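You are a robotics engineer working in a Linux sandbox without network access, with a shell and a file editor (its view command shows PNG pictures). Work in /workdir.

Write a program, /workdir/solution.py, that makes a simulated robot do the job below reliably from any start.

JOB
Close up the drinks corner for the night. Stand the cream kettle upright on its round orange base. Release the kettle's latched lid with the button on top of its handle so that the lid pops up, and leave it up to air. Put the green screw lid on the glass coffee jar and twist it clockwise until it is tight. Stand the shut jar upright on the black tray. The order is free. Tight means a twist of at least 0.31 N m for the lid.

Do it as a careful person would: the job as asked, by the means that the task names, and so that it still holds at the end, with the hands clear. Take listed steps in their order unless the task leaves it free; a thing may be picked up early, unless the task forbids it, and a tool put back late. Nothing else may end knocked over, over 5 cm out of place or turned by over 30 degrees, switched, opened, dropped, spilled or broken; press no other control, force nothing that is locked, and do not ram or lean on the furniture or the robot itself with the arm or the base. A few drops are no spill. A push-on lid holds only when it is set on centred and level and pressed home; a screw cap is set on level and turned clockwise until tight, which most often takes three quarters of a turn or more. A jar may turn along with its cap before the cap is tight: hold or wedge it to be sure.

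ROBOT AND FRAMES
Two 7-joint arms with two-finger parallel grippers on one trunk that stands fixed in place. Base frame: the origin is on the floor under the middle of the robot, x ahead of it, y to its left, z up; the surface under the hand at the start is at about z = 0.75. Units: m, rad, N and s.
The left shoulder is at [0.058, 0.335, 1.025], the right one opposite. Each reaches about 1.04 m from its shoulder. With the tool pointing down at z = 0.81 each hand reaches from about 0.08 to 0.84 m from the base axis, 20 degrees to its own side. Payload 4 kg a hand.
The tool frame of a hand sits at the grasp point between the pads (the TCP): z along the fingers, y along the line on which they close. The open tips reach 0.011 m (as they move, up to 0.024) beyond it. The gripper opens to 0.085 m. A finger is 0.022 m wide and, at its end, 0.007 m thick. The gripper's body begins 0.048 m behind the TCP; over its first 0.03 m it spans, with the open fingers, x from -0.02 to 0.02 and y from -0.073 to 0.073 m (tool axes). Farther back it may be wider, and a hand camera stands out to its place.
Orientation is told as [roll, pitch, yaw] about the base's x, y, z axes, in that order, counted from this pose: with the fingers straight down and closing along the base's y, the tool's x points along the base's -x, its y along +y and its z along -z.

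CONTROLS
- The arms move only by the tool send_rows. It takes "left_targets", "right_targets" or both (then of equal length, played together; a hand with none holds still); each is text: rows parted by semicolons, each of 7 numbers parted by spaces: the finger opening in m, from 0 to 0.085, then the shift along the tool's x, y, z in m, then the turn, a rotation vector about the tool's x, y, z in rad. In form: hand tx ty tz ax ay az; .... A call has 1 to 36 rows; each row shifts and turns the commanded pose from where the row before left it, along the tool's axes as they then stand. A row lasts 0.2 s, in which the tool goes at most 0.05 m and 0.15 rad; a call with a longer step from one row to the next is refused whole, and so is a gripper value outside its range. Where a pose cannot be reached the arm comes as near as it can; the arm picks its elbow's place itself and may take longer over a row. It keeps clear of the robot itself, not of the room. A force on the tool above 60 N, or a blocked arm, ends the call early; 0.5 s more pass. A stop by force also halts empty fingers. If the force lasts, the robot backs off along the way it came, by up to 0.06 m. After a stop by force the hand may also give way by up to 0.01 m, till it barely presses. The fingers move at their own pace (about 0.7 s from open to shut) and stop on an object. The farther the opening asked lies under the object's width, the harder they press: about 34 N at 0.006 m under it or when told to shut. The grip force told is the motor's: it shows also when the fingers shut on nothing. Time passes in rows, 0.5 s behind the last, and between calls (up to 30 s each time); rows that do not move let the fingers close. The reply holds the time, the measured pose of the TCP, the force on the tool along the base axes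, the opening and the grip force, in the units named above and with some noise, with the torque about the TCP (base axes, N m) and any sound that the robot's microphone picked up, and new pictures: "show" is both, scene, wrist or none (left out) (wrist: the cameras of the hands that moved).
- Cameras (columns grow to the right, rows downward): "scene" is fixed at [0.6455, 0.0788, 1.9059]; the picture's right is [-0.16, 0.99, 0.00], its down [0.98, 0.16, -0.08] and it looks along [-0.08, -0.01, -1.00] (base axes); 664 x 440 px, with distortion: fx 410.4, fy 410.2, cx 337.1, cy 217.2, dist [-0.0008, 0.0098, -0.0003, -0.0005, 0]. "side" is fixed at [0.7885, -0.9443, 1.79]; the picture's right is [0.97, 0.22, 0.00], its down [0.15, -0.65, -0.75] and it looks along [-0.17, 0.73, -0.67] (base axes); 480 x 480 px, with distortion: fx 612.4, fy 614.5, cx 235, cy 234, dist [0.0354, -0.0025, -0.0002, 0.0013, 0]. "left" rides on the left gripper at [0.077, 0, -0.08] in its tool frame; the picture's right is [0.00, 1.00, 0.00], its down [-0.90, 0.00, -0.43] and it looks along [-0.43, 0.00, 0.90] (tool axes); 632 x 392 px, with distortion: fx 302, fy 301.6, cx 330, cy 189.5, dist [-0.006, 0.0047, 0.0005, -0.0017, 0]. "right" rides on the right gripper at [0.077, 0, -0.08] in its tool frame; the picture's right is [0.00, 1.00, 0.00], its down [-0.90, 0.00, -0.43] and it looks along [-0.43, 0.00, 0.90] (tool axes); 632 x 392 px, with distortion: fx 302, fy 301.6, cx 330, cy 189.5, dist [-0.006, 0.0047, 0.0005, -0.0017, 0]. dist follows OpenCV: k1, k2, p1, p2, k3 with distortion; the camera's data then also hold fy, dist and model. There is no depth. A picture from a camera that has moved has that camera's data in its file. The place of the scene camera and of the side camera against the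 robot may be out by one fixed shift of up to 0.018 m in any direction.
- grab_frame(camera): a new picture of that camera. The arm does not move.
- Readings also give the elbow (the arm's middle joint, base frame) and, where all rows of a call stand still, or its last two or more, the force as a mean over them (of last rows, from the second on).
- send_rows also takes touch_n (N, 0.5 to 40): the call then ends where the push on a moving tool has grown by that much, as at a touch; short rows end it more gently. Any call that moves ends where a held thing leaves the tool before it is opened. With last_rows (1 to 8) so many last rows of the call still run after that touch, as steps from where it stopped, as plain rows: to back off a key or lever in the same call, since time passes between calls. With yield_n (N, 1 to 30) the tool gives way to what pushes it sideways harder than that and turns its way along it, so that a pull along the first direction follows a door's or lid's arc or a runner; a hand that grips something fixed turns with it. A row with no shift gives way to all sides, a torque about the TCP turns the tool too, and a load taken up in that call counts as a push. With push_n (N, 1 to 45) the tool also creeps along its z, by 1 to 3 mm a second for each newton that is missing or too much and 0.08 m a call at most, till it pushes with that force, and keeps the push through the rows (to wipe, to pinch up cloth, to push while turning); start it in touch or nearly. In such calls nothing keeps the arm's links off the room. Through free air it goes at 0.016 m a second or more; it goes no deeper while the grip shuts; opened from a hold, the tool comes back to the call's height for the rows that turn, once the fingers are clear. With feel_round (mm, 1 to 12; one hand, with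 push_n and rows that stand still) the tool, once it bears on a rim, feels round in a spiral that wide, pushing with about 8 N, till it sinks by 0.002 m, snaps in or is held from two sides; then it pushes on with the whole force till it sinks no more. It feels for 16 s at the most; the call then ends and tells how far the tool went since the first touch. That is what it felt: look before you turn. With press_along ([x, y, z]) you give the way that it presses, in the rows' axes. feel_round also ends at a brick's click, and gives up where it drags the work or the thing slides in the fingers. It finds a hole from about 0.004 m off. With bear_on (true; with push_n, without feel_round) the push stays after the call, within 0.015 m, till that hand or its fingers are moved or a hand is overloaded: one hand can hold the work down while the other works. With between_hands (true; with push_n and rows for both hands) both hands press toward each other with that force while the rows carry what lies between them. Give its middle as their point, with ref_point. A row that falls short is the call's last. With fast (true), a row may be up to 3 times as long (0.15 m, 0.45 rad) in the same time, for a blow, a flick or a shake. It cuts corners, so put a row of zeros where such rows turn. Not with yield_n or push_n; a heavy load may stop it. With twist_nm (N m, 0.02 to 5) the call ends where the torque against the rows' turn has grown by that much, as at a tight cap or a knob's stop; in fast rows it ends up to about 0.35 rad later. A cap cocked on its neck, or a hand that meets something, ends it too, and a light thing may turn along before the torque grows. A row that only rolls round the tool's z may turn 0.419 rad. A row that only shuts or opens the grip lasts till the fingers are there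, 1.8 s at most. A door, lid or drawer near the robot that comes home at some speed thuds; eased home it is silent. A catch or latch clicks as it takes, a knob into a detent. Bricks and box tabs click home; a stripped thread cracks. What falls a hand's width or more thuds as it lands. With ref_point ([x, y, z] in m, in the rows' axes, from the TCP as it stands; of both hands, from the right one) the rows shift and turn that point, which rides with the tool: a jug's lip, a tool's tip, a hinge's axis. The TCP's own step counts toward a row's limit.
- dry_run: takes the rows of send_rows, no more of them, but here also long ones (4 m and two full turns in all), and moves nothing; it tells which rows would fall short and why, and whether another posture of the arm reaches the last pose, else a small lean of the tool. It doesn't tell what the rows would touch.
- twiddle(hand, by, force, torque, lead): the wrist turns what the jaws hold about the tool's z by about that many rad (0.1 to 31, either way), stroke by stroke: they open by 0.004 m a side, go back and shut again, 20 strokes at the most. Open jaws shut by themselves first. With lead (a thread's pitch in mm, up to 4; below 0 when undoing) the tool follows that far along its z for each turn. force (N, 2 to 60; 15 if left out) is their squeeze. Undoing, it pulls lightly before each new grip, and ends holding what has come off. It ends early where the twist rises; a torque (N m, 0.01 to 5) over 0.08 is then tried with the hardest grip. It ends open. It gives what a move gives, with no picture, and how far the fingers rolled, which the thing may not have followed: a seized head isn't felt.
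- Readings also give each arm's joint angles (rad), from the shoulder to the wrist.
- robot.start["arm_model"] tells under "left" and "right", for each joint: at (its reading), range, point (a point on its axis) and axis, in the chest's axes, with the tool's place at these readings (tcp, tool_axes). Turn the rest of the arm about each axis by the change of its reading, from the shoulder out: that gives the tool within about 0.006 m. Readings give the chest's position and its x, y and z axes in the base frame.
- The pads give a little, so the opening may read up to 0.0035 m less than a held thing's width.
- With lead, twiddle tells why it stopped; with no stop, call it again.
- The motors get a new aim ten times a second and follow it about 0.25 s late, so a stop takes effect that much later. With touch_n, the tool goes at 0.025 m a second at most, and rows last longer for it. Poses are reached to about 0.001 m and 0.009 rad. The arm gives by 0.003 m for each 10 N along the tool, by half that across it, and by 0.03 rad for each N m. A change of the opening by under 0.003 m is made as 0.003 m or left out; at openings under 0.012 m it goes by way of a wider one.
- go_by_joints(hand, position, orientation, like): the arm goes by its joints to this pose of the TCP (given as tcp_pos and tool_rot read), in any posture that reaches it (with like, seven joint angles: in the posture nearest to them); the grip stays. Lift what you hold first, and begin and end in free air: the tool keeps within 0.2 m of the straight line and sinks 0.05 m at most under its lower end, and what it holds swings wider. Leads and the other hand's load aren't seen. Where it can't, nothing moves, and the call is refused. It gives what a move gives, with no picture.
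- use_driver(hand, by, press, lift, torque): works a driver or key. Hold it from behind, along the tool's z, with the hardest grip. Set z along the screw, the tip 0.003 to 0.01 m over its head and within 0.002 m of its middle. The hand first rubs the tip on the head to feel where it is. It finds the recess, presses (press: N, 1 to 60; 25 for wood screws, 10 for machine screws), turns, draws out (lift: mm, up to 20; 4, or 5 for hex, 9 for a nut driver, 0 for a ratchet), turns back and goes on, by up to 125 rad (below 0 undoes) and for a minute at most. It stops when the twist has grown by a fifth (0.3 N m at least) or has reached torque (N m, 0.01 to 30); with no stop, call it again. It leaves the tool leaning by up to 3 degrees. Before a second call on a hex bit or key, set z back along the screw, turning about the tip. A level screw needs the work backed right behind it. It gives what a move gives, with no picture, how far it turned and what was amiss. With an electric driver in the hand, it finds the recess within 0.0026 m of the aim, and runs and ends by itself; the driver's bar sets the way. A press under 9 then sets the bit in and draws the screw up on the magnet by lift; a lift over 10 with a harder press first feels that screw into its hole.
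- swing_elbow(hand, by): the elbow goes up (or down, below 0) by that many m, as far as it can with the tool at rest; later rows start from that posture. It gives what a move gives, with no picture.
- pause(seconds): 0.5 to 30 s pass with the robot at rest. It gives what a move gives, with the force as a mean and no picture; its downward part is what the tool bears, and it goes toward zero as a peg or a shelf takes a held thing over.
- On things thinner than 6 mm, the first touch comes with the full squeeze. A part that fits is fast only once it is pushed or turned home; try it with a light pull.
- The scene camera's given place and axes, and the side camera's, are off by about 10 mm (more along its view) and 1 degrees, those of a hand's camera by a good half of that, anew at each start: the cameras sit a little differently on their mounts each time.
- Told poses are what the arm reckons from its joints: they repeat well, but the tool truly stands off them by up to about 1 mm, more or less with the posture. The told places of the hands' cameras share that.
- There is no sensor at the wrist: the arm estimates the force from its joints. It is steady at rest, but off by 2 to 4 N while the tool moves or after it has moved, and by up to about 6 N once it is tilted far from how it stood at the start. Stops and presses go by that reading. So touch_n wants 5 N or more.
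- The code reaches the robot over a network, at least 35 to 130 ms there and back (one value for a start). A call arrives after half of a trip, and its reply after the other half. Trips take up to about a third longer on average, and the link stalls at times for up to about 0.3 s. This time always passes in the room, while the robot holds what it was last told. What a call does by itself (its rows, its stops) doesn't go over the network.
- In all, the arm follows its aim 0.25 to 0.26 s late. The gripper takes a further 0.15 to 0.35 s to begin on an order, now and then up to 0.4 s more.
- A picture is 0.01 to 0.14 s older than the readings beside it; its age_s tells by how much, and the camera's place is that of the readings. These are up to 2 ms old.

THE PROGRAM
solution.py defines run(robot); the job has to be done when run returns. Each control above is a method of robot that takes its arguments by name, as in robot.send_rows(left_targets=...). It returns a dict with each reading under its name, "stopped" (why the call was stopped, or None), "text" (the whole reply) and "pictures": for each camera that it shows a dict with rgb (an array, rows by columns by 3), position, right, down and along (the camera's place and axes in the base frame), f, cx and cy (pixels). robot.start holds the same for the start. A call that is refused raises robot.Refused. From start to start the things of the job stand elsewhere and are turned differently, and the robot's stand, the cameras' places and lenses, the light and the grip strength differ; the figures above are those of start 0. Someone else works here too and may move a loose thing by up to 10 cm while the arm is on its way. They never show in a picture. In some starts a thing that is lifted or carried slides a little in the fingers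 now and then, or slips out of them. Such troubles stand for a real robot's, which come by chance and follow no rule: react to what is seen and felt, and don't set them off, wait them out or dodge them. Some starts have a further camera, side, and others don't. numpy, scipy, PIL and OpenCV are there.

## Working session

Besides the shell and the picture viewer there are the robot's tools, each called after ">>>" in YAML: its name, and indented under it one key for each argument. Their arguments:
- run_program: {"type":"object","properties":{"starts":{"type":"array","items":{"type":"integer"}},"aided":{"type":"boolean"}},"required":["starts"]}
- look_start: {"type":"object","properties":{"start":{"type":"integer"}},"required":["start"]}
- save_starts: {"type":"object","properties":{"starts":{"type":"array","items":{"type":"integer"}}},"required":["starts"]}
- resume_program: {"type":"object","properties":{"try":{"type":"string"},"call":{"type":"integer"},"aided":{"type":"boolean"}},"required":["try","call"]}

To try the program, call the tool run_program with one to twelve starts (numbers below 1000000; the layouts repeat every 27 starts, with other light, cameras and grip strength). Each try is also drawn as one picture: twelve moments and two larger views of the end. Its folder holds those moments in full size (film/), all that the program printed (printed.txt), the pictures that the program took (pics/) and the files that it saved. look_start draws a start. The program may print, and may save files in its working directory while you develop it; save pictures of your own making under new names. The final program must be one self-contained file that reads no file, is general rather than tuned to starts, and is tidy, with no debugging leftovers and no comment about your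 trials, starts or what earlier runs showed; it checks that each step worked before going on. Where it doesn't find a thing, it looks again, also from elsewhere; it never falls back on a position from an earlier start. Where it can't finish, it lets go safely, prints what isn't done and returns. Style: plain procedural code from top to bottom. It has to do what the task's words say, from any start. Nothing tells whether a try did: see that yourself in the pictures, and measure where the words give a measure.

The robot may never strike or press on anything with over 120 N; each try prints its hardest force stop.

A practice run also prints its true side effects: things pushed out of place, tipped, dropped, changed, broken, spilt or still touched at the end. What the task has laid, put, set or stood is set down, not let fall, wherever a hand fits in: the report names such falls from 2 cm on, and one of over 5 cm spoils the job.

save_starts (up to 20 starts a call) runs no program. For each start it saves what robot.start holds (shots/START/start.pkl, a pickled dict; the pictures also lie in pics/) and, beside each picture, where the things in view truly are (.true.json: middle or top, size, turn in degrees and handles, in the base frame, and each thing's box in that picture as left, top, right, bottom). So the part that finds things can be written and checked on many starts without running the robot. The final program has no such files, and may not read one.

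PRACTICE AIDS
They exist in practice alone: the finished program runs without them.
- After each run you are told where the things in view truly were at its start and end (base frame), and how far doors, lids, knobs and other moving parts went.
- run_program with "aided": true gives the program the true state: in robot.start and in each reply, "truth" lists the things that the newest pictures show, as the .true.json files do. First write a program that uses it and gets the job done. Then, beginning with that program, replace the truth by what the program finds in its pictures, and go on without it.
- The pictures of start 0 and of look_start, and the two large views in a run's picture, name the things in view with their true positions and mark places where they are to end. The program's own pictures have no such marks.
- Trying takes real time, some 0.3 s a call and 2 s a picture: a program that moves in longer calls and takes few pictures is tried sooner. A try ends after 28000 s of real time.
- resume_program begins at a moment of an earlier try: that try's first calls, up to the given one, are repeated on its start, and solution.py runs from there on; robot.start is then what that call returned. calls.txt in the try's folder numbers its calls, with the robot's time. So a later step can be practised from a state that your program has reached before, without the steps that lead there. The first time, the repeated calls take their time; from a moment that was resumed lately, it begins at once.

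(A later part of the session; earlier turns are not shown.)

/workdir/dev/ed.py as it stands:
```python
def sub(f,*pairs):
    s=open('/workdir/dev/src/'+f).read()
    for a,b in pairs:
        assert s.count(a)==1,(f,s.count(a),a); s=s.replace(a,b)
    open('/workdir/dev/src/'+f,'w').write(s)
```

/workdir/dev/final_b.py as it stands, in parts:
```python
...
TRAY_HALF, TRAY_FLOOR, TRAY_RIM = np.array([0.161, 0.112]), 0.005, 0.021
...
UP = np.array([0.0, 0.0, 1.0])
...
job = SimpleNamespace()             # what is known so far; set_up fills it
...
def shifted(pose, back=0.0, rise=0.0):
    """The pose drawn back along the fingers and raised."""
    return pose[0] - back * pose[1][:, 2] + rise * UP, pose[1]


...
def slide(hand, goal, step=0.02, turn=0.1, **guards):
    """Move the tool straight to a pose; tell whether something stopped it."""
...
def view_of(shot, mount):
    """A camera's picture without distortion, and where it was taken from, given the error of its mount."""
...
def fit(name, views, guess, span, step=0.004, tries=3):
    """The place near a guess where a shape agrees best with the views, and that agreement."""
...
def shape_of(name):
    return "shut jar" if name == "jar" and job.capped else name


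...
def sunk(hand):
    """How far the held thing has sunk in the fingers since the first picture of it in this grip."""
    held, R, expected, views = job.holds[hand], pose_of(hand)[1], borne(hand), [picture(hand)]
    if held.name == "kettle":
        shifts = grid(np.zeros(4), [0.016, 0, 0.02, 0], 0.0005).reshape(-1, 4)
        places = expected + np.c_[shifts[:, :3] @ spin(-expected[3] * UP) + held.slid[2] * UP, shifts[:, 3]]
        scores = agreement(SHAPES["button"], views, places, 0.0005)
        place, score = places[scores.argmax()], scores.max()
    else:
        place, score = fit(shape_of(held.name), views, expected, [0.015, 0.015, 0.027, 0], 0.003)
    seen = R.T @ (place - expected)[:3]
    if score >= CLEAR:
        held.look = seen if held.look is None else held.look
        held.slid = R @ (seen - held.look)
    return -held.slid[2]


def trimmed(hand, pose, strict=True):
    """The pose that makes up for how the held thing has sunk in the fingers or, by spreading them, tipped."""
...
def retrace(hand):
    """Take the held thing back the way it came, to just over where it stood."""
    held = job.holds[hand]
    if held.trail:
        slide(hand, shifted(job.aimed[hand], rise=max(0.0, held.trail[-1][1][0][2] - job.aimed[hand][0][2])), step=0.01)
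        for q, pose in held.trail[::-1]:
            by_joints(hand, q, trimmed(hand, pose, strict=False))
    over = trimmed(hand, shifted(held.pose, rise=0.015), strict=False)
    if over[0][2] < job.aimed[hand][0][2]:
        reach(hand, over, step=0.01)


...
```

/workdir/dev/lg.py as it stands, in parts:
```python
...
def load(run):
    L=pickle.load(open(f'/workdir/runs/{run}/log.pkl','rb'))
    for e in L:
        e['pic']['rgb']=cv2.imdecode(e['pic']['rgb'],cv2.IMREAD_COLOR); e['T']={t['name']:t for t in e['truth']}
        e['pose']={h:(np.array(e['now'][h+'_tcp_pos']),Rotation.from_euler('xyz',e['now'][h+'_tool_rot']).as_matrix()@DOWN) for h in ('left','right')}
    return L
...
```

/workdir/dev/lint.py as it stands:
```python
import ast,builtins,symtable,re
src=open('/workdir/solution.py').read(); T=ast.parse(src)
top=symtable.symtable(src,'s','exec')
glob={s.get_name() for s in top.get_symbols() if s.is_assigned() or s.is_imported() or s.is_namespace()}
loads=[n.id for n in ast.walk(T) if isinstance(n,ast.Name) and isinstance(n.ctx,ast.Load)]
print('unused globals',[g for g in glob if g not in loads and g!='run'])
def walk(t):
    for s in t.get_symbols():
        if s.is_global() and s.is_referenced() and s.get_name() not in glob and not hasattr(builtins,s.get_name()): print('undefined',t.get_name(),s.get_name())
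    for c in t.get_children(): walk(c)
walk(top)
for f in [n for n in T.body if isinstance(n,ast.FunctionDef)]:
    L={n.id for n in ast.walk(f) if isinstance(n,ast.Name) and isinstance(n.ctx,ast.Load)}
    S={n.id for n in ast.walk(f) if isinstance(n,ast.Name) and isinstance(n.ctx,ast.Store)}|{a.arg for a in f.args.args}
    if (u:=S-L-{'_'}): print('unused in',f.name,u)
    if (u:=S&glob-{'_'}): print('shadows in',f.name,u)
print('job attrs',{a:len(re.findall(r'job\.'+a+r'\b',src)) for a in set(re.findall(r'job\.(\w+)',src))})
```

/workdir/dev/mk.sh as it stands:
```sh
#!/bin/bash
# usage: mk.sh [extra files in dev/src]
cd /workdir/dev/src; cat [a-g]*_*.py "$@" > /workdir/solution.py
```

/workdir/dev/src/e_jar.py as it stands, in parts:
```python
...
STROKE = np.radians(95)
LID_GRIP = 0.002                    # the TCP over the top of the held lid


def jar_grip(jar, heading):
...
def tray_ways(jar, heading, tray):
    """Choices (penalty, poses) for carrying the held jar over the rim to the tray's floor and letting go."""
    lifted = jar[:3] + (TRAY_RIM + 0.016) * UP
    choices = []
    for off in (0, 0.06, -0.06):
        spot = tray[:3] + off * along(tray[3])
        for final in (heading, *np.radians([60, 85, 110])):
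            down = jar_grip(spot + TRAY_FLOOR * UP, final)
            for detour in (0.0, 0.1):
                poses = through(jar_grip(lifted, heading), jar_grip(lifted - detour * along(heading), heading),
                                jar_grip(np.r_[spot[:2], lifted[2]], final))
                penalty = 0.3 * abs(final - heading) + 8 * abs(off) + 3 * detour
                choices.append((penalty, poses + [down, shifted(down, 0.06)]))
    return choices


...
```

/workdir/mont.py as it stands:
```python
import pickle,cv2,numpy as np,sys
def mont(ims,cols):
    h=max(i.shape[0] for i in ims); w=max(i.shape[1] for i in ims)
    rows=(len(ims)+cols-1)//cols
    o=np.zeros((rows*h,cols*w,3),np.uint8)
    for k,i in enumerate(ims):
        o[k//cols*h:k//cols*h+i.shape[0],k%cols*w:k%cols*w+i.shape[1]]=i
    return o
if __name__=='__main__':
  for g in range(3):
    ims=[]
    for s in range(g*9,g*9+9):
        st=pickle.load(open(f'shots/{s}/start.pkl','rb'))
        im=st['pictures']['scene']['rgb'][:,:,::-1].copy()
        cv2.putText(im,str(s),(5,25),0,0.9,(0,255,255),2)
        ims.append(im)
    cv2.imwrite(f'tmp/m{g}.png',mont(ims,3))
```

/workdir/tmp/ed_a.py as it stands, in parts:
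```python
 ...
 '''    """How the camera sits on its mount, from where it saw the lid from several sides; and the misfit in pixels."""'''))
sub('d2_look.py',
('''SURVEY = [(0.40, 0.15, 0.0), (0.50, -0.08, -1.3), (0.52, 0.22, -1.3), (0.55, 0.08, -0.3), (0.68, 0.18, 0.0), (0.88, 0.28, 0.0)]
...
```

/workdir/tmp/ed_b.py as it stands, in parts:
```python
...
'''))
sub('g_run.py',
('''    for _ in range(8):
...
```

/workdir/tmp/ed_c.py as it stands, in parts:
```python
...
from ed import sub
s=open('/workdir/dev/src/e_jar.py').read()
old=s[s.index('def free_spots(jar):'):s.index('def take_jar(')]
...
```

```bash
cd /workdir && python3 - <<'E'
import sys; sys.path.insert(0,'dev')
from ed import sub
sub('d2_look.py',
 ("""        place, score = fit(shape_of(held.name), views, expected, [0.015, 0.015, 0.027, 0], 0.003)
""","""        place, score = fit(shape_of(held.name), views, expected - [0, 0, 0.012, 0], [0.015, 0.015, 0.031, 0], 0.003)
"""))
sub('e_jar.py',
 ("""LID_GRIP = 0.002                    # the TCP over the top of the held lid
""","""LID_GRIP = 0.002                    # the TCP over the top of the held lid
JAR_LIFT = TRAY_RIM + 0.016         # the foot of the carried jar over the table
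"""),
 ("lifted = jar[:3] + (TRAY_RIM + 0.016) * UP","lifted = jar[:3] + JAR_LIFT * UP"))
sub('g_run.py',
 ("""        slide(hand, shifted(job.aimed[hand], rise=max(0.0, held.trail[-1][1][0][2] - job.aimed[hand][0][2])), step=0.01)
""","""        if held.name == "jar":      # unless the picture tells otherwise, it has slid right down, behind the tray's rim
            held.slid = -JAR_LIFT * UP
        high = trimmed(hand, held.trail[-1][1], strict=False)[0][2]
        slide(hand, shifted(job.aimed[hand], rise=max(0.0, high - job.aimed[hand][0][2])), step=0.01)
"""))
E
dev/mk.sh && python3 dev/lint.py && diff dev/final_b.py solution.py; cat dev/src/z_log.py | head -90
```

```text
unused globals []
shadows in circles {'height', 'mark'}
shadows in edges {'height', 'mark'}
shadows in slopes {'mark'}
shadows in agreement {'mark'}
shadows in locate {'height'}
shadows in glance {'height'}
shadows in seat_kettle {'height'}
job attrs {'arms': 9, 'mount': 6, 'robot': 8, 'capped': 7, 'table_level': 4, 'base_home': 6, 'popped': 3, 'now': 22, 'places': 33, 'holds': 23, 'aimed': 27, 'view': 6, 'random': 3, 'surveys': 3, 'opening': 5}
728c728
<         place, score = fit(shape_of(held.name), views, expected, [0.015, 0.015, 0.027, 0], 0.003)
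---
>         place, score = fit(shape_of(held.name), views, expected - [0, 0, 0.012, 0], [0.015, 0.015, 0.031, 0], 0.003)
751a752
> JAR_LIFT = TRAY_RIM + 0.016         # the foot of the carried jar over the table
782c783
<     lifted = jar[:3] + (TRAY_RIM + 0.016) * UP
---
>     lifted = jar[:3] + JAR_LIFT * UP
1329c1330,1333
<         slide(hand, shifted(job.aimed[hand], rise=max(0.0, held.trail[-1][1][0][2] - job.aimed[hand][0][2])), step=0.01)
---
>         if held.name == "jar":      # unless the picture tells otherwise, it has slid right down, behind the tray's rim
>             held.slid = -JAR_LIFT * UP
>         high = trimmed(hand, held.trail[-1][1], strict=False)[0][2]
>         slide(hand, shifted(job.aimed[hand], rise=max(0.0, high - job.aimed[hand][0][2])), step=0.01)

# ---- practice: logging only
import pickle,sys,traceback
LOG=[]; TRUTH={}; REFS=[]
def note(*a): print(*a,end=' ')
def mm(v): return str(np.round(np.array(v)*1000).astype(int).tolist()).replace(' ','')
class Tap:
    def __init__(s,r): s.r=r
    def __getattr__(s,n): return getattr(s.r,n)
    def grab_frame(s,camera):
        r=s.r.grab_frame(camera=camera)
        for t in r.get('truth',[]): TRUTH[t['name']]=t
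        f=sys._getframe(2); f=f.f_back if f.f_code.co_name=='<listcomp>' else f
        pic=dict(r['pictures'][camera]); pic['rgb']=cv2.imencode('.png',pic['rgb'])[1]
        LOG.append(dict(tag=(f.f_code.co_name+' '+f.f_locals.get('name','')).strip(),cam=camera,pic=pic,truth=r.get('truth',[]),mount=job.mount,places=dict(job.places),now={k:v for k,v in job.now.items() if k not in ('pictures','truth','arm_model')}))
        return r
    def go_by_joints(s,**k):
        try: return s.r.go_by_joints(**k)
        except s.r.Refused as e: note('REF'); REFS.append((str(e),k,joints('left'),joints('right'))); pickle.dump(REFS,open('refs.pkl','wb')); raise
_Setback=Setback
def wrapped(name,after):
    f=globals()[name]
    def g(*a,**k):
        r=f(*a,**k); after(r,*a); return r
    globals()[name]=g
wrapped('mount_error',lambda r,v,l: note('cal%d/%.1f'%(len(v),r[1])))
wrapped('survey',lambda r: note('sv%d'%len(r)))
TW=[]
def _tw(r):
    R=pose_of('left')[1]; f=sys._getframe(2)
    TW.append((round(np.degrees(np.arctan2(R[1,1],R[0,1])),1),job.now['left_moment'][2],-job.now['right_moment'][2],round(pose_of('left')[0][2],4),job.now['left_grasp_force'],job.now['right_grasp_force'],job.now['left_grip_width'],f.f_lineno,job.now['clock']))
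    pickle.dump(TW,open('tw.pkl','wb'))
wrapped('twist_on_lid',_tw)
def _turned():
    d=(np.diff([t[0] for t in TW])+180)%360-180; return -d[d<20].sum()
def _kt(tag):
    if TRUTH:
        picture('left'); T=TRUTH; k=T['electric kettle']; y=np.radians(k['yaw']); b,s=(np.array(T[n]['centre']) for n in ('kettle lid button','kettle switch'))
        c=s-0.0785*along(y)-T['kettle base'].get('centre',T['kettle base'].get('top'))
        note(tag,'w%.1f'%(1000*job.now['left_grip_width']),'tilt%.1f'%np.degrees(np.array(T['kettle lid button']['axis'])@along(y)),'off',mm([c@along(y),c@along(y+np.pi/2),s[2]-0.765-(pose_of('left')[0][2]-TABLE-0.079)]))
_lower=lower
def lower(hand,most,**k):
    if most==0.036 and not getattr(job.holds[hand],'k',0): _kt('K'); job.holds[hand].k=1
    m0=np.array(job.now[hand+'_moment']); STEPS.clear(); r=_lower(hand,most,**k)
    S=[(1000*(z-a),np.linalg.norm((m-m0)[:2])) for z,a,m in STEPS]
    if job.holds[hand] and job.holds[hand].name=='kettle': note('(%.1f/%.2f)'%S[-1])
    return r
STEPS=[]
_slide=slide
def slide(hand,*a,**k):
    r=_slide(hand,*a,**k); STEPS.append((pose_of(hand)[0][2],job.aimed[hand][0][2],np.array(job.now[hand+'_moment']))); return r
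_fit=fit
def fit(name,views,guess,span,*a,**k):
    r=_fit(name,views,guess,span,*a,**k)
    if name=='kettle' and span[2]: note('z%.0f'%(1000*(r[0][2]-TABLE)))
    return r
wrapped('screw_tight',lambda r,h: note('turned%d'%_turned(),'F%.0f/%.0f'%(job.now['left_grasp_force'],job.now['right_grasp_force'])))
LAST={}
def _sunk(r,hand):
    h=job.holds[hand]
    if np.abs(h.slid-LAST.get(id(h),0)).max()>0.003: note('slid',h.name,mm(h.slid)); LAST[id(h)]=h.slid
wrapped('sunk',_sunk)
for _n in ('turn_kettle','pull_base','retrace','sweep_base'): wrapped(_n,lambda r,*a,n=_n: note(n))
wrapped('lower',lambda r,h,most: note('low%d'%round(1000*(pose_of(h)[0][2]-job.holds[h].pose[0][2]+job.holds[h].slid[2]))) if most>0.02 and job.holds[h] else None)
_send=send
def send(hand,rows,**g):
    t=job.now['clock']; r=_send(hand,rows,**g)
    if 'feel_round' in g: note('feel%d'%(job.now['clock']-t))
    return r
_locate=locate
def locate(name,heading=None,**k):
    g=job.places[name]; n=len(LOG); p=_locate(name,heading,**k)
    if k: note('dz%.0f'%(1000*(p[2]-TABLE)))
    if apart(p,g)>0.015 or len(LOG)-n>1: note('MOVED',name,mm((p-g)[:2]),len(LOG)-n,'t%d'%job.now['clock'])
    return p
_clear=clear_hands
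def clear_hands():
    print('  at t%d pic%d'%(job.now['clock'],len(LOG)),[f.name for f in traceback.extract_tb(sys.exc_info()[2])][1:],job.now.get('stopped')); job.robot.grab_frame(camera='scene'); _clear()
_run=run
def run(robot):
    try: _run(Tap(robot))
    finally: print(); pickle.dump(LOG,open('log.pkl','wb'))
```

```bash
cd /workdir && dev/mk.sh z_log.py
```

```text
(no output)
```

>>> run_program:
  starts: [3000,2041,1080,1098]

```text
start 3000: the program ran to its end; ended at 581 s after 363 calls; force stops 0; side effects: none; picture: runs/055_start3000/film.png
truly, at the start (base frame, m): electric kettle middle [0.63, 0.089, 0.824], turned 0.0 degrees; kettle base top [0.873, 0.234, 0.766], turned -147.0 degrees; kettle lid middle [0.613, 0.089, 0.896], turned to 0.0 degrees (shut 0.0, open 80.0); coffee jar middle [0.358, 0.048, 0.804], turned 59.0 degrees; tea tray top [0.479, -0.198, 0.755], turned -8.0 degrees; desk light switch rocker middle [0.18, 0.484, 1.143], turned to 7.0 degrees (shut -7.0, open 7.0); lid middle [0.47, 0.2, 0.763], turned -90.0 degrees; leather tray middle [0.479, -0.198, 0.761], turned -8.0 degrees; kettle lid button middle [0.686, 0.089, 0.898], slid to -0.0 (shut 0.0, open 0.003); mobile phone middle [0.663, 0.329, 0.755], turned -84.0 degrees
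truly, at the end (base frame, m): electric kettle middle [0.871, 0.218, 0.84], turned -105.0 degrees; kettle base top [0.873, 0.234, 0.766], turned -147.0 degrees; kettle lid middle [0.863, 0.187, 0.973], turned to 80.0 degrees (shut 0.0, open 80.0); coffee jar middle [0.479, -0.201, 0.809], turned 61.0 degrees; tea tray top [0.479, -0.198, 0.755], turned -8.0 degrees; lid middle [0.479, -0.201, 0.853], turned -21.0 degrees; kettle lid button middle [0.857, 0.164, 0.914], slid to -0.0 (shut 0.0, open 0.003); teaspoon middle [0.632, -0.678, 0.757], turned -2.0 degrees; cleaning cloth middle [0.745, -0.511, 0.755], its own corners [[0.597, -0.462, 0.751], [0.733, -0.645, 0.751], [0.876, -0.57, 0.754], [0.744, -0.392, 0.773]], 66% lying open; tea bag middle [0.597, -0.76, 0.76]; tea bag middle [0.66, -0.758, 0.76]; bamboo dish middle [0.66, -0.758, 0.757], turned -89.0 degrees; mobile phone middle [0.663, 0.329, 0.755], turned -84.0 degrees
truly, parts that move: kettle lid turns from 0 (shut) to 80 (open) degrees: 0 at the start, 0 to 80 on the way, 80 at the end; desk light switch rocker turns from -7 (shut) to 7 (open) degrees: 7 at the start, 7 to 7 on the way, 7 at the end; kettle lid button slides from 0 (shut) to 3 (open) mm: -0 at the start, -0 to 0.6 on the way, -0 at the end; kettle switch turns from 0 (shut) to 14 (open) degrees: -0 at the start, -0 to -0 on the way, 0 at the end; earbud case lid turns from 0 (shut) to 100 (open) degrees: -0 at the start, -0 to -0 on the way, -0 at the end; top desk drawer slides from 0 (shut) to 360 (open) mm: 0 at the start, 0 to 0 on the way, 0 at the end
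sv6 dz-6 cal7/0.5 slid lid [3,-1,15] turned366 F24/24 The lid is screwed on with 0.62 N m.
z-7 turn_kettle z-7 slid kettle [0,1,-6] slid kettle [0,1,-12] slid kettle [1,2,-17] Setback: the kettle has slid down to the bend of its handle.
  at t424 pic58 ['kettle_to_base', 'carry', 'trimmed'] None
slid kettle [0,-1,-17] slid kettle [-2,-6,-16] slid kettle [1,-5,-16] retrace (5.4/0.49) low2 (7.6/0.16) z-7 slid kettle [0,0,0] slid kettle [0,0,-7] (2.3/0.57) low16 (5.1/0.14) z13 Done: screwing the lid tight on the jar.
Done: standing the shut jar on the tray.
Done: standing the kettle on its base.
Done: popping the kettle's lid.

start 2041: the program ran to its end; ended at 403 s after 255 calls; force stops 0; side effects: none; picture: runs/055_start2041/film.png
truly, at the start (base frame, m): electric kettle middle [0.664, 0.163, 0.824], turned 101.0 degrees; kettle base top [0.919, 0.24, 0.766], turned -169.0 degrees; kettle lid middle [0.667, 0.147, 0.896], turned to 0.0 degrees (shut 0.0, open 80.0); coffee jar middle [0.333, 0.231, 0.804], turned -1.0 degrees; tea tray top [0.555, -0.128, 0.755], turned 176.0 degrees; leather tray middle [0.555, -0.128, 0.761], turned 176.0 degrees; kettle lid button middle [0.653, 0.218, 0.898], slid to -0.0 (shut 0.0, open 0.003)
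truly, at the end (base frame, m): electric kettle middle [0.91, 0.254, 0.84], turned 129.0 degrees; kettle base top [0.919, 0.24, 0.766], turned -169.0 degrees; kettle lid middle [0.889, 0.279, 0.973], turned to 80.0 degrees (shut 0.0, open 80.0); coffee jar middle [0.557, -0.128, 0.809], turned -3.0 degrees; tea tray top [0.555, -0.128, 0.755], turned 176.0 degrees; teaspoon middle [0.632, -0.678, 0.757], turned -2.0 degrees; cleaning cloth middle [0.745, -0.511, 0.755], its own corners [[0.597, -0.462, 0.751], [0.733, -0.645, 0.751], [0.876, -0.57, 0.754], [0.744, -0.392, 0.773]], 66% lying open; tea bag middle [0.597, -0.76, 0.76]; kettle lid button middle [0.874, 0.297, 0.914], slid to -0.0 (shut 0.0, open 0.003); lid middle [0.557, -0.128, 0.853], turned 114.0 degrees; bamboo dish middle [0.66, -0.758, 0.757], turned -89.0 degrees; mobile phone middle [0.663, 0.329, 0.755], turned -84.0 degrees
truly, parts that move: kettle lid turns from 0 (shut) to 80 (open) degrees: 0 at the start, 0 to 80 on the way, 80 at the end; kettle lid button slides from 0 (shut) to 3 (open) mm: -0 at the start, -0 to 0.5 on the way, -0 at the end; kettle switch turns from 0 (shut) to 14 (open) degrees: -0 at the start, -0 to -0 on the way, 0 at the end; earbud case lid turns from 0 (shut) to 100 (open) degrees: -0 at the start, -0 to -0 on the way, -0 at the end; top desk drawer slides from 0 (shut) to 360 (open) mm: 0 at the start, 0 to 0 on the way, 0 at the end
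sv6 dz8 cal7/0.7 feel6 turned272 F41/41 The lid is screwed on with 0.62 N m.
z-5 (5.6/0.45) low22 (6.8/0.34) low15 (9.6/0.04) z12 Done: screwing the lid tight on the jar.
Done: standing the shut jar on the tray.
Done: standing the kettle on its base.
Done: popping the kettle's lid.

start 1080: the program ran to its end; ended at 495 s after 291 calls; force stops 0; side effects: none; picture: runs/055_start1080/film.png
truly, at the start (base frame, m): electric kettle middle [0.74, 0.123, 0.824], turned -90.0 degrees; kettle base top [0.933, 0.252, 0.766], turned -9.0 degrees; kettle lid middle [0.74, 0.14, 0.896], turned to 0.0 degrees (shut 0.0, open 80.0); coffee jar middle [0.383, 0.208, 0.804], turned 120.0 degrees; tea tray top [0.479, -0.115, 0.755], turned 96.0 degrees; desk light switch rocker middle [0.23, 0.484, 1.143], turned to 7.0 degrees (shut -7.0, open 7.0); leather tray middle [0.479, -0.115, 0.761], turned 96.0 degrees; lid middle [0.52, 0.2, 0.763], turned -90.0 degrees; kettle lid button middle [0.74, 0.067, 0.898], slid to -0.0 (shut 0.0, open 0.003); mobile phone middle [0.713, 0.329, 0.755], turned -84.0 degrees
truly, at the end (base frame, m): electric kettle middle [0.931, 0.236, 0.84], turned -104.0 degrees; kettle base top [0.933, 0.252, 0.766], turned -9.0 degrees; kettle lid middle [0.923, 0.204, 0.973], turned to 80.0 degrees (shut 0.0, open 80.0); coffee jar middle [0.481, -0.118, 0.809], turned 115.0 degrees; tea tray top [0.479, -0.115, 0.755], turned 96.0 degrees; teaspoon middle [0.682, -0.678, 0.757], turned -2.0 degrees; lid middle [0.481, -0.118, 0.853], turned 81.0 degrees; kettle lid button middle [0.918, 0.181, 0.914], slid to -0.0 (shut 0.0, open 0.003); cleaning cloth middle [0.795, -0.511, 0.755], its own corners [[0.647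, -0.462, 0.751], [0.783, -0.645, 0.751], [0.926, -0.57, 0.754], [0.794, -0.392, 0.773]], 66% lying open; desk light switch rocker middle [0.23, 0.484, 1.143], turned to 7.0 degrees (shut -7.0, open 7.0)
truly, parts that move: kettle lid turns from 0 (shut) to 80 (open) degrees: 0 at the start, 0 to 80 on the way, 80 at the end; desk light switch rocker turns from -7 (shut) to 7 (open) degrees: 7 at the start, 7 to 7 on the way, 7 at the end; kettle lid button slides from 0 (shut) to 3 (open) mm: -0 at the start, -0 to 0.2 on the way, -0 at the end; kettle switch turns from 0 (shut) to 14 (open) degrees: -0 at the start, -0 to -0 on the way, 0 at the end; earbud case lid turns from 0 (shut) to 100 (open) degrees: -0 at the start, -0 to -0 on the way, -0 at the end
sv6 dz-6 cal7/0.7 MOVED tray [-8,-22] 1 t92 feel18 turned280 F27/26 The lid is screwed on with 0.54 N m.
Setback: the right arm did not get where it was sent.
  at t278 pic32 ['jar_to_tray', 'carry', 'by_joints'] stopped (right hand): the held thing left the tool; the commanded pose is now the measured one
slid jar [-4,13,-33] retrace low4 MOVED jar [-2,18] 1 t318 z-7 (6.0/0.02) low14 (8.6/0.14) z11 Done: screwing the lid tight on the jar.
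Done: standing the shut jar on the tray.
Done: standing the kettle on its base.
Done: popping the kettle's lid.

start 1098: the program ran to its end; ended at 425 s after 256 calls; force stops 0; side effects: none; picture: runs/055_start1098/film.png
truly, at the start (base frame, m): electric kettle middle [0.66, 0.182, 0.824], turned -162.0 degrees; kettle base top [0.912, 0.405, 0.766], turned -90.0 degrees; kettle lid middle [0.676, 0.187, 0.896], turned to 0.0 degrees (shut 0.0, open 80.0); coffee jar middle [0.379, 0.244, 0.804], turned -172.0 degrees; tea tray top [0.426, -0.125, 0.755], turned -174.0 degrees; desk light switch rocker middle [0.18, 0.484, 1.143], turned to 7.0 degrees (shut -7.0, open 7.0); kettle lid button middle [0.607, 0.165, 0.898], slid to -0.0 (shut 0.0, open 0.003); leather tray middle [0.426, -0.125, 0.761], turned -174.0 degrees; lid middle [0.47, 0.2, 0.763], turned -90.0 degrees; kettle switch middle [0.601, 0.163, 0.765], turned to -0.0 degrees (shut 0.0, open 14.0); mobile phone middle [0.663, 0.329, 0.755], turned -84.0 degrees
truly, at the end (base frame, m): electric kettle middle [0.915, 0.39, 0.84], turned -85.0 degrees; kettle base top [0.912, 0.405, 0.766], turned -90.0 degrees; kettle lid middle [0.918, 0.357, 0.973], turned to 80.0 degrees (shut 0.0, open 80.0); coffee jar middle [0.425, -0.127, 0.809], turned -138.0 degrees; tea tray top [0.426, -0.125, 0.755], turned -174.0 degrees; teaspoon middle [0.632, -0.678, 0.757], turned -2.0 degrees; cleaning cloth middle [0.745, -0.511, 0.755], its own corners [[0.597, -0.462, 0.751], [0.733, -0.645, 0.751], [0.876, -0.57, 0.754], [0.744, -0.392, 0.773]], 66% lying open; tea bag middle [0.597, -0.76, 0.76]; bamboo dish middle [0.66, -0.758, 0.757], turned -89.0 degrees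; mobile phone middle [0.663, 0.329, 0.755], turned -84.0 degrees; lid middle [0.425, -0.127, 0.853], turned 151.0 degrees
truly, parts that move: kettle lid turns from 0 (shut) to 80 (open) degrees: 0 at the start, 0 to 80 on the way, 80 at the end; desk light switch rocker turns from -7 (shut) to 7 (open) degrees: 7 at the start, 7 to 7 on the way, 7 at the end; kettle lid button slides from 0 (shut) to 3 (open) mm: -0 at the start, -0 to 3 on the way, -0 at the end; kettle switch turns from 0 (shut) to 14 (open) degrees: -0 at the start, -0 to -0 on the way, 0 at the end; earbud case lid turns from 0 (shut) to 100 (open) degrees: -0 at the start, -0 to -0 on the way, -0 at the end
sv6 dz7 MOVED jar [14,-5] 1 t53 cal7/0.7 turned271 F36/37 The lid is screwed on with 0.65 N m.
slid jar [3,-3,-1] z-1 turn_kettle z-2 (5.0/0.29) low15 (7.6/0.12) z11 Done: screwing the lid tight on the jar.
Done: standing the shut jar on the tray.
Done: standing the kettle on its base.
Done: popping the kettle's lid.
```

```bash
cd /workdir && cat > dev/tlid.py <<'E'
import cv2,glob,json,sys,pickle,numpy as np
sys.path.insert(0,'.'); sys.path.insert(0,'dev')
import final_b as S
from mont import mont
from scipy.spatial.transform import Rotation
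ims=[]
for d in sys.argv[1:]:
    L=pickle.load(open(f'runs/{d}/log.pkl','rb')); out=d[4:]
    first=None
    for k,e in enumerate(L):
        if e['tag'].startswith('sunk') and e['cam']=='left' and 0.045<e['now']['left_grip_width']<0.06 and abs(e['now']['left_tool_rot'][0])+abs(e['now']['left_tool_rot'][1])<0.2:
            pic=dict(e['pic']); pic['rgb']=cv2.imdecode(pic['rgb'],1)
            p=np.array(e['now']['left_tcp_pos'])
            ex=np.r_[p-(S.LID_HEIGHT+S.LID_GRIP)*S.UP,0]
            r=[]
            for c,sp in ((0,0.027),(-0.012,0.031)):
                pl,sc=S.fit('lid',[S.view_of(pic,e['mount'])],ex+[0,0,c,0],[0.015,0.015,sp,0],0.003)
                r.append(f'{1000*(pl-ex)[2]:3.0f}/{sc:.2f}')
            out+='  | '+' '.join(r)
            if d==sys.argv[1]: ims.append(pic['rgb'][:,:,::-1])
    print(out,flush=True)
cv2.imwrite('tmp/lid.png',mont(ims[:4],2))
E
python3 dev/tlid.py 055_start3000 055_start2041 055_start1080 055_start1098
```

```text
start3000  |   2/0.63   2/0.63  |  17/0.51  17/0.51  |  17/0.50  17/0.50  |  17/0.48  17/0.48
start2041  |   1/0.51   1/0.51  |   0/0.54   0/0.54  |   1/0.57   1/0.57  |   2/0.54   2/0.54
start1080  |   1/0.52   1/0.52  |   1/0.55   1/0.55  |   2/0.53   2/0.53  |   2/0.54   2/0.54
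start1098  |   1/0.59   1/0.59  |   1/0.53   1/0.53  |   1/0.52   1/0.52  |   2/0.49   2/0.49
```

View /workdir/tmp/lid.png

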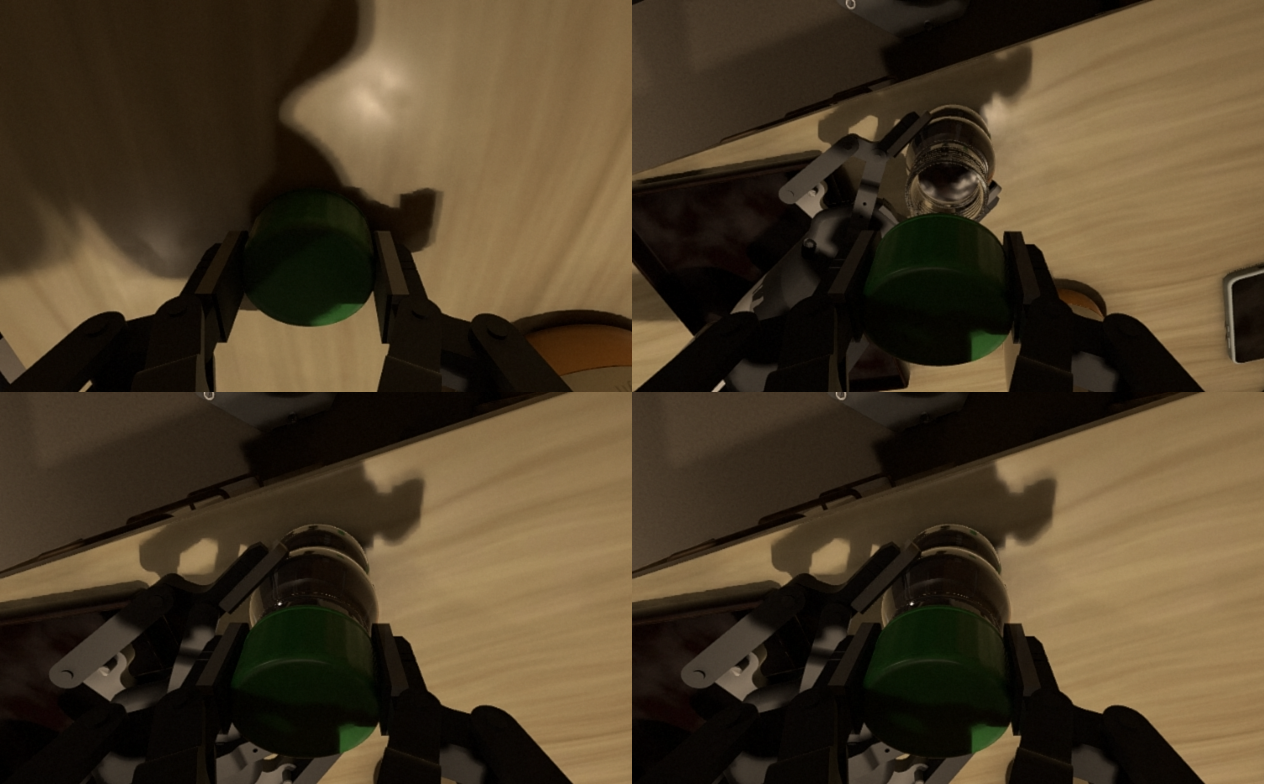

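```bash
cd /workdir && python3 - <<'E'
import sys; sys.path.insert(0,'dev')
from ed import sub
sub('d2_look.py',
 ("expected - [0, 0, 0.012, 0], [0.015, 0.015, 0.031, 0], 0.003)","expected - [0, 0, 0.009, 0], [0.015, 0.015, 0.037, 0], 0.003)"))
E
dev/mk.sh && python3 dev/lint.py | head -1 && awk 'length>120' solution.py | wc -l && cat dev/src/b_arm.py
```

```text
unused globals []
0
# ---------------------------------------------------------------- arm postures

def chain(arm, q):
    """TCP, tool axes, joint points and joint axes for each row of joint angles."""
    angle = (np.atleast_2d(q) - arm.at)[..., None, None]
    turns = np.eye(3) + np.sin(angle) * arm.cross + (1 - np.cos(angle)) * (arm.cross @ arm.cross)
    R, shift, points, axes = np.tile(np.eye(3), (len(turns), 1, 1)), 0.0, [], []
    for i in range(7):
        points.append(R @ arm.point[i] + shift)
        axes.append(R @ arm.axis[i])
        R = R @ turns[:, i]
        shift = points[i] - R @ arm.point[i]
    return R @ arm.tcp + shift, R @ arm.tool, np.stack(points, 1), np.stack(axes, 1)


def model_arm(start, hand):
    told, chest, origin = start["arm_model"][hand], np.array(start["chest axes"]).T, start["chest position"]
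    axis = unit(np.array(told["axis"]) @ chest.T)
    arm = SimpleNamespace(at=np.array(told["at"]), range=np.array(told["range"]), axis=axis,
                          cross=np.cross(np.eye(3), axis[:, None]), point=told["point"] @ chest.T + origin,
                          tcp=chest @ told["tcp"] + origin, tool=chest @ np.array(told["tool_axes"]).T)
    tcp, arm.upright, points, axes = (v[0] for v in chain(arm, np.zeros(7)))
    arm.sign, arm.side = np.sign(axes.sum(1)), np.sign(points[0, 1])
    arm.shoulder = np.r_[points[0, :2], points[1, 2]]
    arm.lengths = np.diff([*points[[1, 3, 5], 2], tcp[2]])
    arm.room = abs(arm.shoulder[1]) + SIDE_ROOM[hand]
    return arm


def zyz_angles(M, flip):
    return np.stack([np.arctan2(flip * M[:, 1, 2], flip * M[:, 0, 2]), flip * np.arccos(M[:, 2, 2].clip(-1, 1)),
                     np.arctan2(flip * M[:, 2, 1], -flip * M[:, 2, 0])], 1)


def postures(arm, p, R, swivel, flip):
    """Joint angles for poses, with the elbow swung inward by swivel and the wrist bent either way."""
    upper, fore, hand = arm.lengths
    line = p - hand * R[:, :, 2] - arm.shoulder
    far = np.linalg.norm(line, axis=1, keepdims=True).clip(0.2, upper + fore - 0.002)
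    line = unit(line)
    top = unit(UP - line * line[:, 2:])
    out = np.cos(swivel)[:, None] * top + arm.side * np.sin(swivel)[:, None] * np.cross(line, top)
    foot = (upper ** 2 - fore ** 2 + far ** 2) / (2 * far)
    u = unit(foot * line + np.sqrt(upper ** 2 - foot ** 2) * out)
    v = unit(far * line - upper * u)
    w = unit(np.cross(u, v))
    q = arm.sign * np.column_stack([zyz_angles(np.stack([np.cross(w, u), w, u], 2), 1), np.arccos((u * v).sum(1)),
                                    zyz_angles(np.stack([np.cross(w, v), w, v], 1) @ R @ arm.upright.T, flip)])
    for _ in range(4):
        tcp, axes, points, joint_axes = chain(arm, q)
        J = np.concatenate([np.cross(joint_axes, tcp[:, None] - points), joint_axes], 2)
        miss = np.concatenate([p - tcp, 0.5 * np.cross(axes, R, axis=1).sum(2)], 1)
        q = q + (J @ np.linalg.solve(J.transpose(0, 2, 1) @ J + 1e-4 * np.eye(6), miss[..., None]))[..., 0]
    return wrap(q), np.abs(miss).max(1) < 0.001


def shoulder_torque(arm, q, load):
    """What the arm's own weight and the load ask of the joint that lifts the upper arm."""
    tcp, axes, points, joint_axes = chain(arm, q)
    shoulder, elbow, wrist = points[:, 1], points[:, 3], points[:, 5]
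    moment = 48.8 * (elbow - shoulder) + 29.3 * (wrist - elbow) + 10.0 * (tcp - wrist)
    moment = moment + load.weight * (tcp + axes @ load.middle - shoulder)
    return np.abs((joint_axes[:, 1] * np.cross(moment, UP)).sum(1))


def balls(arm, q, opening, load=None):
    """Centres and radii of balls that cover the arm (the first eight), the hand and its load."""
    tcp, axes, points, _ = chain(arm, q)
    shoulder, elbow, wrist = points[:, 1], points[:, 3], points[:, 5]
    links = [a + t * (b - a) for a, b, ts in ((shoulder, elbow, (0.33, 0.67, 1)), (elbow, wrist, (0.33, 0.67, 1)),
                                              (wrist, tcp, (0.27, 0.52))) for t in ts]
    finger = [(0.004 + 0.5 * opening, 0.008, 0.014), (0.024 + 0.38 * opening, -0.035, 0.018),
              (0.045 + 0.1 * opening, -0.068, 0.02)]
    hand = [(0, side * y, z, r) for y, z, r in finger for side in (1, -1)]
    hand += [(0, 0, -0.085, 0.035), (0.079, 0, -0.096, 0.027), (-0.04, 0, -0.1, 0.022)]
    hand = np.array(hand + ([(*load.middle, load.radius)] if load else []))
    centres = np.concatenate([np.stack(links, 1), tcp[:, None] + hand[:, :3] @ axes.transpose(0, 2, 1)], 1)
    return centres, np.r_[[0.052] * 6, 0.047, 0.042, hand[:, 3]]


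def posts(past):
    """Upright cylinders (x, y, radius, top) round the robot's mast and the things seen, but for those past."""
    found = [(-0.1, 0.0, 0.13, 2.0)]
    for name, place in job.places.items():
        if name == "kettle" and name not in past:
            top = place[2] + KETTLE_HEIGHT
            found += [(*place[:2], KETTLE_RADIUS + 0.004, top + 0.1 * job.popped),
                      (*(place[:3] + 0.085 * along(place[3]))[:2], 0.02, top)]
        if name == "jar" and name not in past:
            found.append((*place[:2], JAR_RADIUS, place[2] + SHUT_HEIGHT))
    return found


def clearance(hand, q, opening, load=None, past=(), other=None, at_work=True):
    """The least gap to the wall, the table's things and the other arm; at work the hand may come low."""
    arm = job.arms[hand]
    centres, radii = balls(arm, q, opening, load)
    link = np.arange(len(radii)) < 6
    gap = np.minimum(arm.room - arm.side * centres[..., 1], centres[..., 0] + 0.12) - radii
    gap = np.minimum(gap, centres[..., 2] - radii - TABLE - np.where(link | (not at_work), CLUTTER - 0.02, -0.05))
    for x, y, radius, top in posts(past):
        aside = np.hypot(centres[..., 0] - x, centres[..., 1] - y) - radius
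        gap = np.minimum(gap, np.hypot(aside.clip(0), (centres[..., 2] - top).clip(0)) - radii)
    others, their_radii = balls(job.arms[OTHER[hand]], joints(OTHER[hand]) if other is None else other,
                                job.now[OTHER[hand] + "_grip_width"])
    for theirs in others:
        gaps = np.linalg.norm(centres[:, :, None] - theirs, axis=3) - radii[:, None] - their_radii - 0.01
        if "jar" in past:
            gaps[:, 7:, 7:] = np.inf
        gap = np.minimum(gap, gaps.min(2))
    return gap.min(1)


def routes(hand, poses, opening=OPEN, load=None, past=(), other=None):
    """Ways through the poses as (strain, a row of joint angles for each pose), the easiest first."""
    arm = job.arms[hand]
    swivel, flip = (g.ravel() for g in np.meshgrid(np.radians(np.arange(-60, 111, 7.5)), (1, -1)))
    p, R = (np.repeat(part, len(swivel), 0) for part in zip(*poses))
    q, reached = postures(arm, p, R, np.tile(swivel, len(poses)), np.tile(flip, len(poses)))
    slack = np.minimum(q - arm.range[:, 0], arm.range[:, 1] - q).min(1)
    gap = clearance(hand, q, opening, load, past, other)
    spare = SHOULDER_LIMIT - shoulder_torque(arm, q, load) if load else np.full(len(q), np.inf)
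    strain = (4 * (0.5 - np.abs(q[:, 5])).clip(0) + 2 * (0.3 - np.abs(q[:, 1])).clip(0) + 2 * (0.5 - slack).clip(0)
              + 20 * (0.04 - gap).clip(0) + 0.4 * (2.5 - spare).clip(0) + 0.1 * np.tile(swivel, len(poses)) ** 2)
    bent = (q[:, 3] > 0.35) & (np.abs(q[:, 5]) > (0.35 if load and load.weight > 5 else 0.2))
    usable = reached & bent & (slack > 0.1) & (gap > 0) & (spare > 0)
    q, strain = q.reshape(len(poses), -1, 7), np.where(usable, strain, np.inf).reshape(len(poses), -1)
    total, onward = strain[-1], []
    for i in range(len(poses) - 2, -1, -1):
        step = np.abs(q[i][:, None] - q[i + 1]).max(2)
        ahead = np.where(step < 0.7, 3 * step ** 2, np.inf) + total
        onward.insert(0, ahead.argmin(1))
        total = strain[i] + ahead.min(1)
    found = []
    for first in np.argsort(total)[:np.isfinite(total).sum()]:
        picks = [first]
        for choice in onward:
            picks.append(choice[picks[-1]])
        found.append((total[first] / len(poses), q[np.arange(len(poses)), picks]))
    return found


def easiest(hand, choices, **conditions):
    """Of choices (penalty, poses), the poses that strain the arm least; None if it can do none."""
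    rated = [(penalty + found[0][0], i) for i, (penalty, poses) in enumerate(choices)
             if (found := routes(hand, poses, **conditions))]
    return choices[min(rated)[1]][1] if rated else None
```

```bash
cd /workdir && grep -l "lid is not between\|lid sits askew\|slid lid" runs/*/printed.txt | while read f; do echo "$f: $(grep -o 'slid lid [^ ]*\|Setback: the lid [a-z ]*' $f | tr '\n' ';' | cut -c1-200)"; done; echo; grep -h -o "Setback: [a-z' ]*" runs/0[345]*/printed.txt | sort | uniq -c | sort -rn | head -30; (time python3 dev/fake.py 3 5) 2>&1 | tail -12
```

```text
runs/027_start80/printed.txt: slid lid [-2,0,11];
runs/028_start118/printed.txt: slid lid [0,1,8];
runs/028_start131/printed.txt: slid lid [0,0,4];
runs/031_start53/printed.txt: slid lid [2,-17,-3];slid lid [-4,-13,-2];slid lid [-6,-10,-1];slid lid [0,3,14];slid lid [0,0,4];
runs/035_start274/printed.txt: slid lid [-1,0,3];
runs/039_start270/printed.txt: slid lid [2,-1,3];
runs/041_start300/printed.txt: slid lid [0,-1,5];
runs/044_start1082/printed.txt: slid lid [-1,0,6];
runs/044_start1084/printed.txt: slid lid [1,-1,4];
runs/044_start1095/printed.txt: slid lid [-1,-1,4];slid lid [-1,0,7];
runs/045_start1084/printed.txt: slid lid [0,-1,8];
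runs/045_start1102/printed.txt: slid lid [0,0,4];
runs/055_start3000/printed.txt: slid lid [3,-1,15];

     22 Setback: the kettle did not sink onto its base
     15 Setback: the kettle stands where it can't be taken
     13 Setback: the left hand met something on its way
     10 Setback: the lid is nowhere to be seen
     10 Setback: the base is nowhere to be seen
      8 Setback: the jar stands where the hands can't work on it
      6 Setback: the right arm did not get where it was sent
      4 Setback: the cord on the base is out of reach
      3 Setback: the lid's button is out of reach
      3 Setback: the kettle's lid stayed down
      2 Setback: the right hand met something on its way
      2 Setback: the left arm finds no free way
      2 Setback: the left arm did not get where it was sent
      2 Setback: the kettle is no longer where it was
      2 Setback: the kettle has slid down to the bend of its handle
      1 Setback: the kettle stands askew on its base
      1 Setback: the kettle sits askew in the fingers
3 300s 146 calls cpu 3 sv 6 cal 7 turn_kettle pulled 0.000 Done: screwing the lid tight on the jar. Done: standing the shut jar on the tray. Done: standing the kettle on its base. Done: popping the kettle's lid. 

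real	0m3.473s
user	0m3.498s
sys	0m0.176s
```

```bash
cd /workdir && dev/mk.sh && cp solution.py dev/final_c.py && md5sum solution.py
```

```text
5453e2d8f80a2a5a70017089d666238b  solution.py
```

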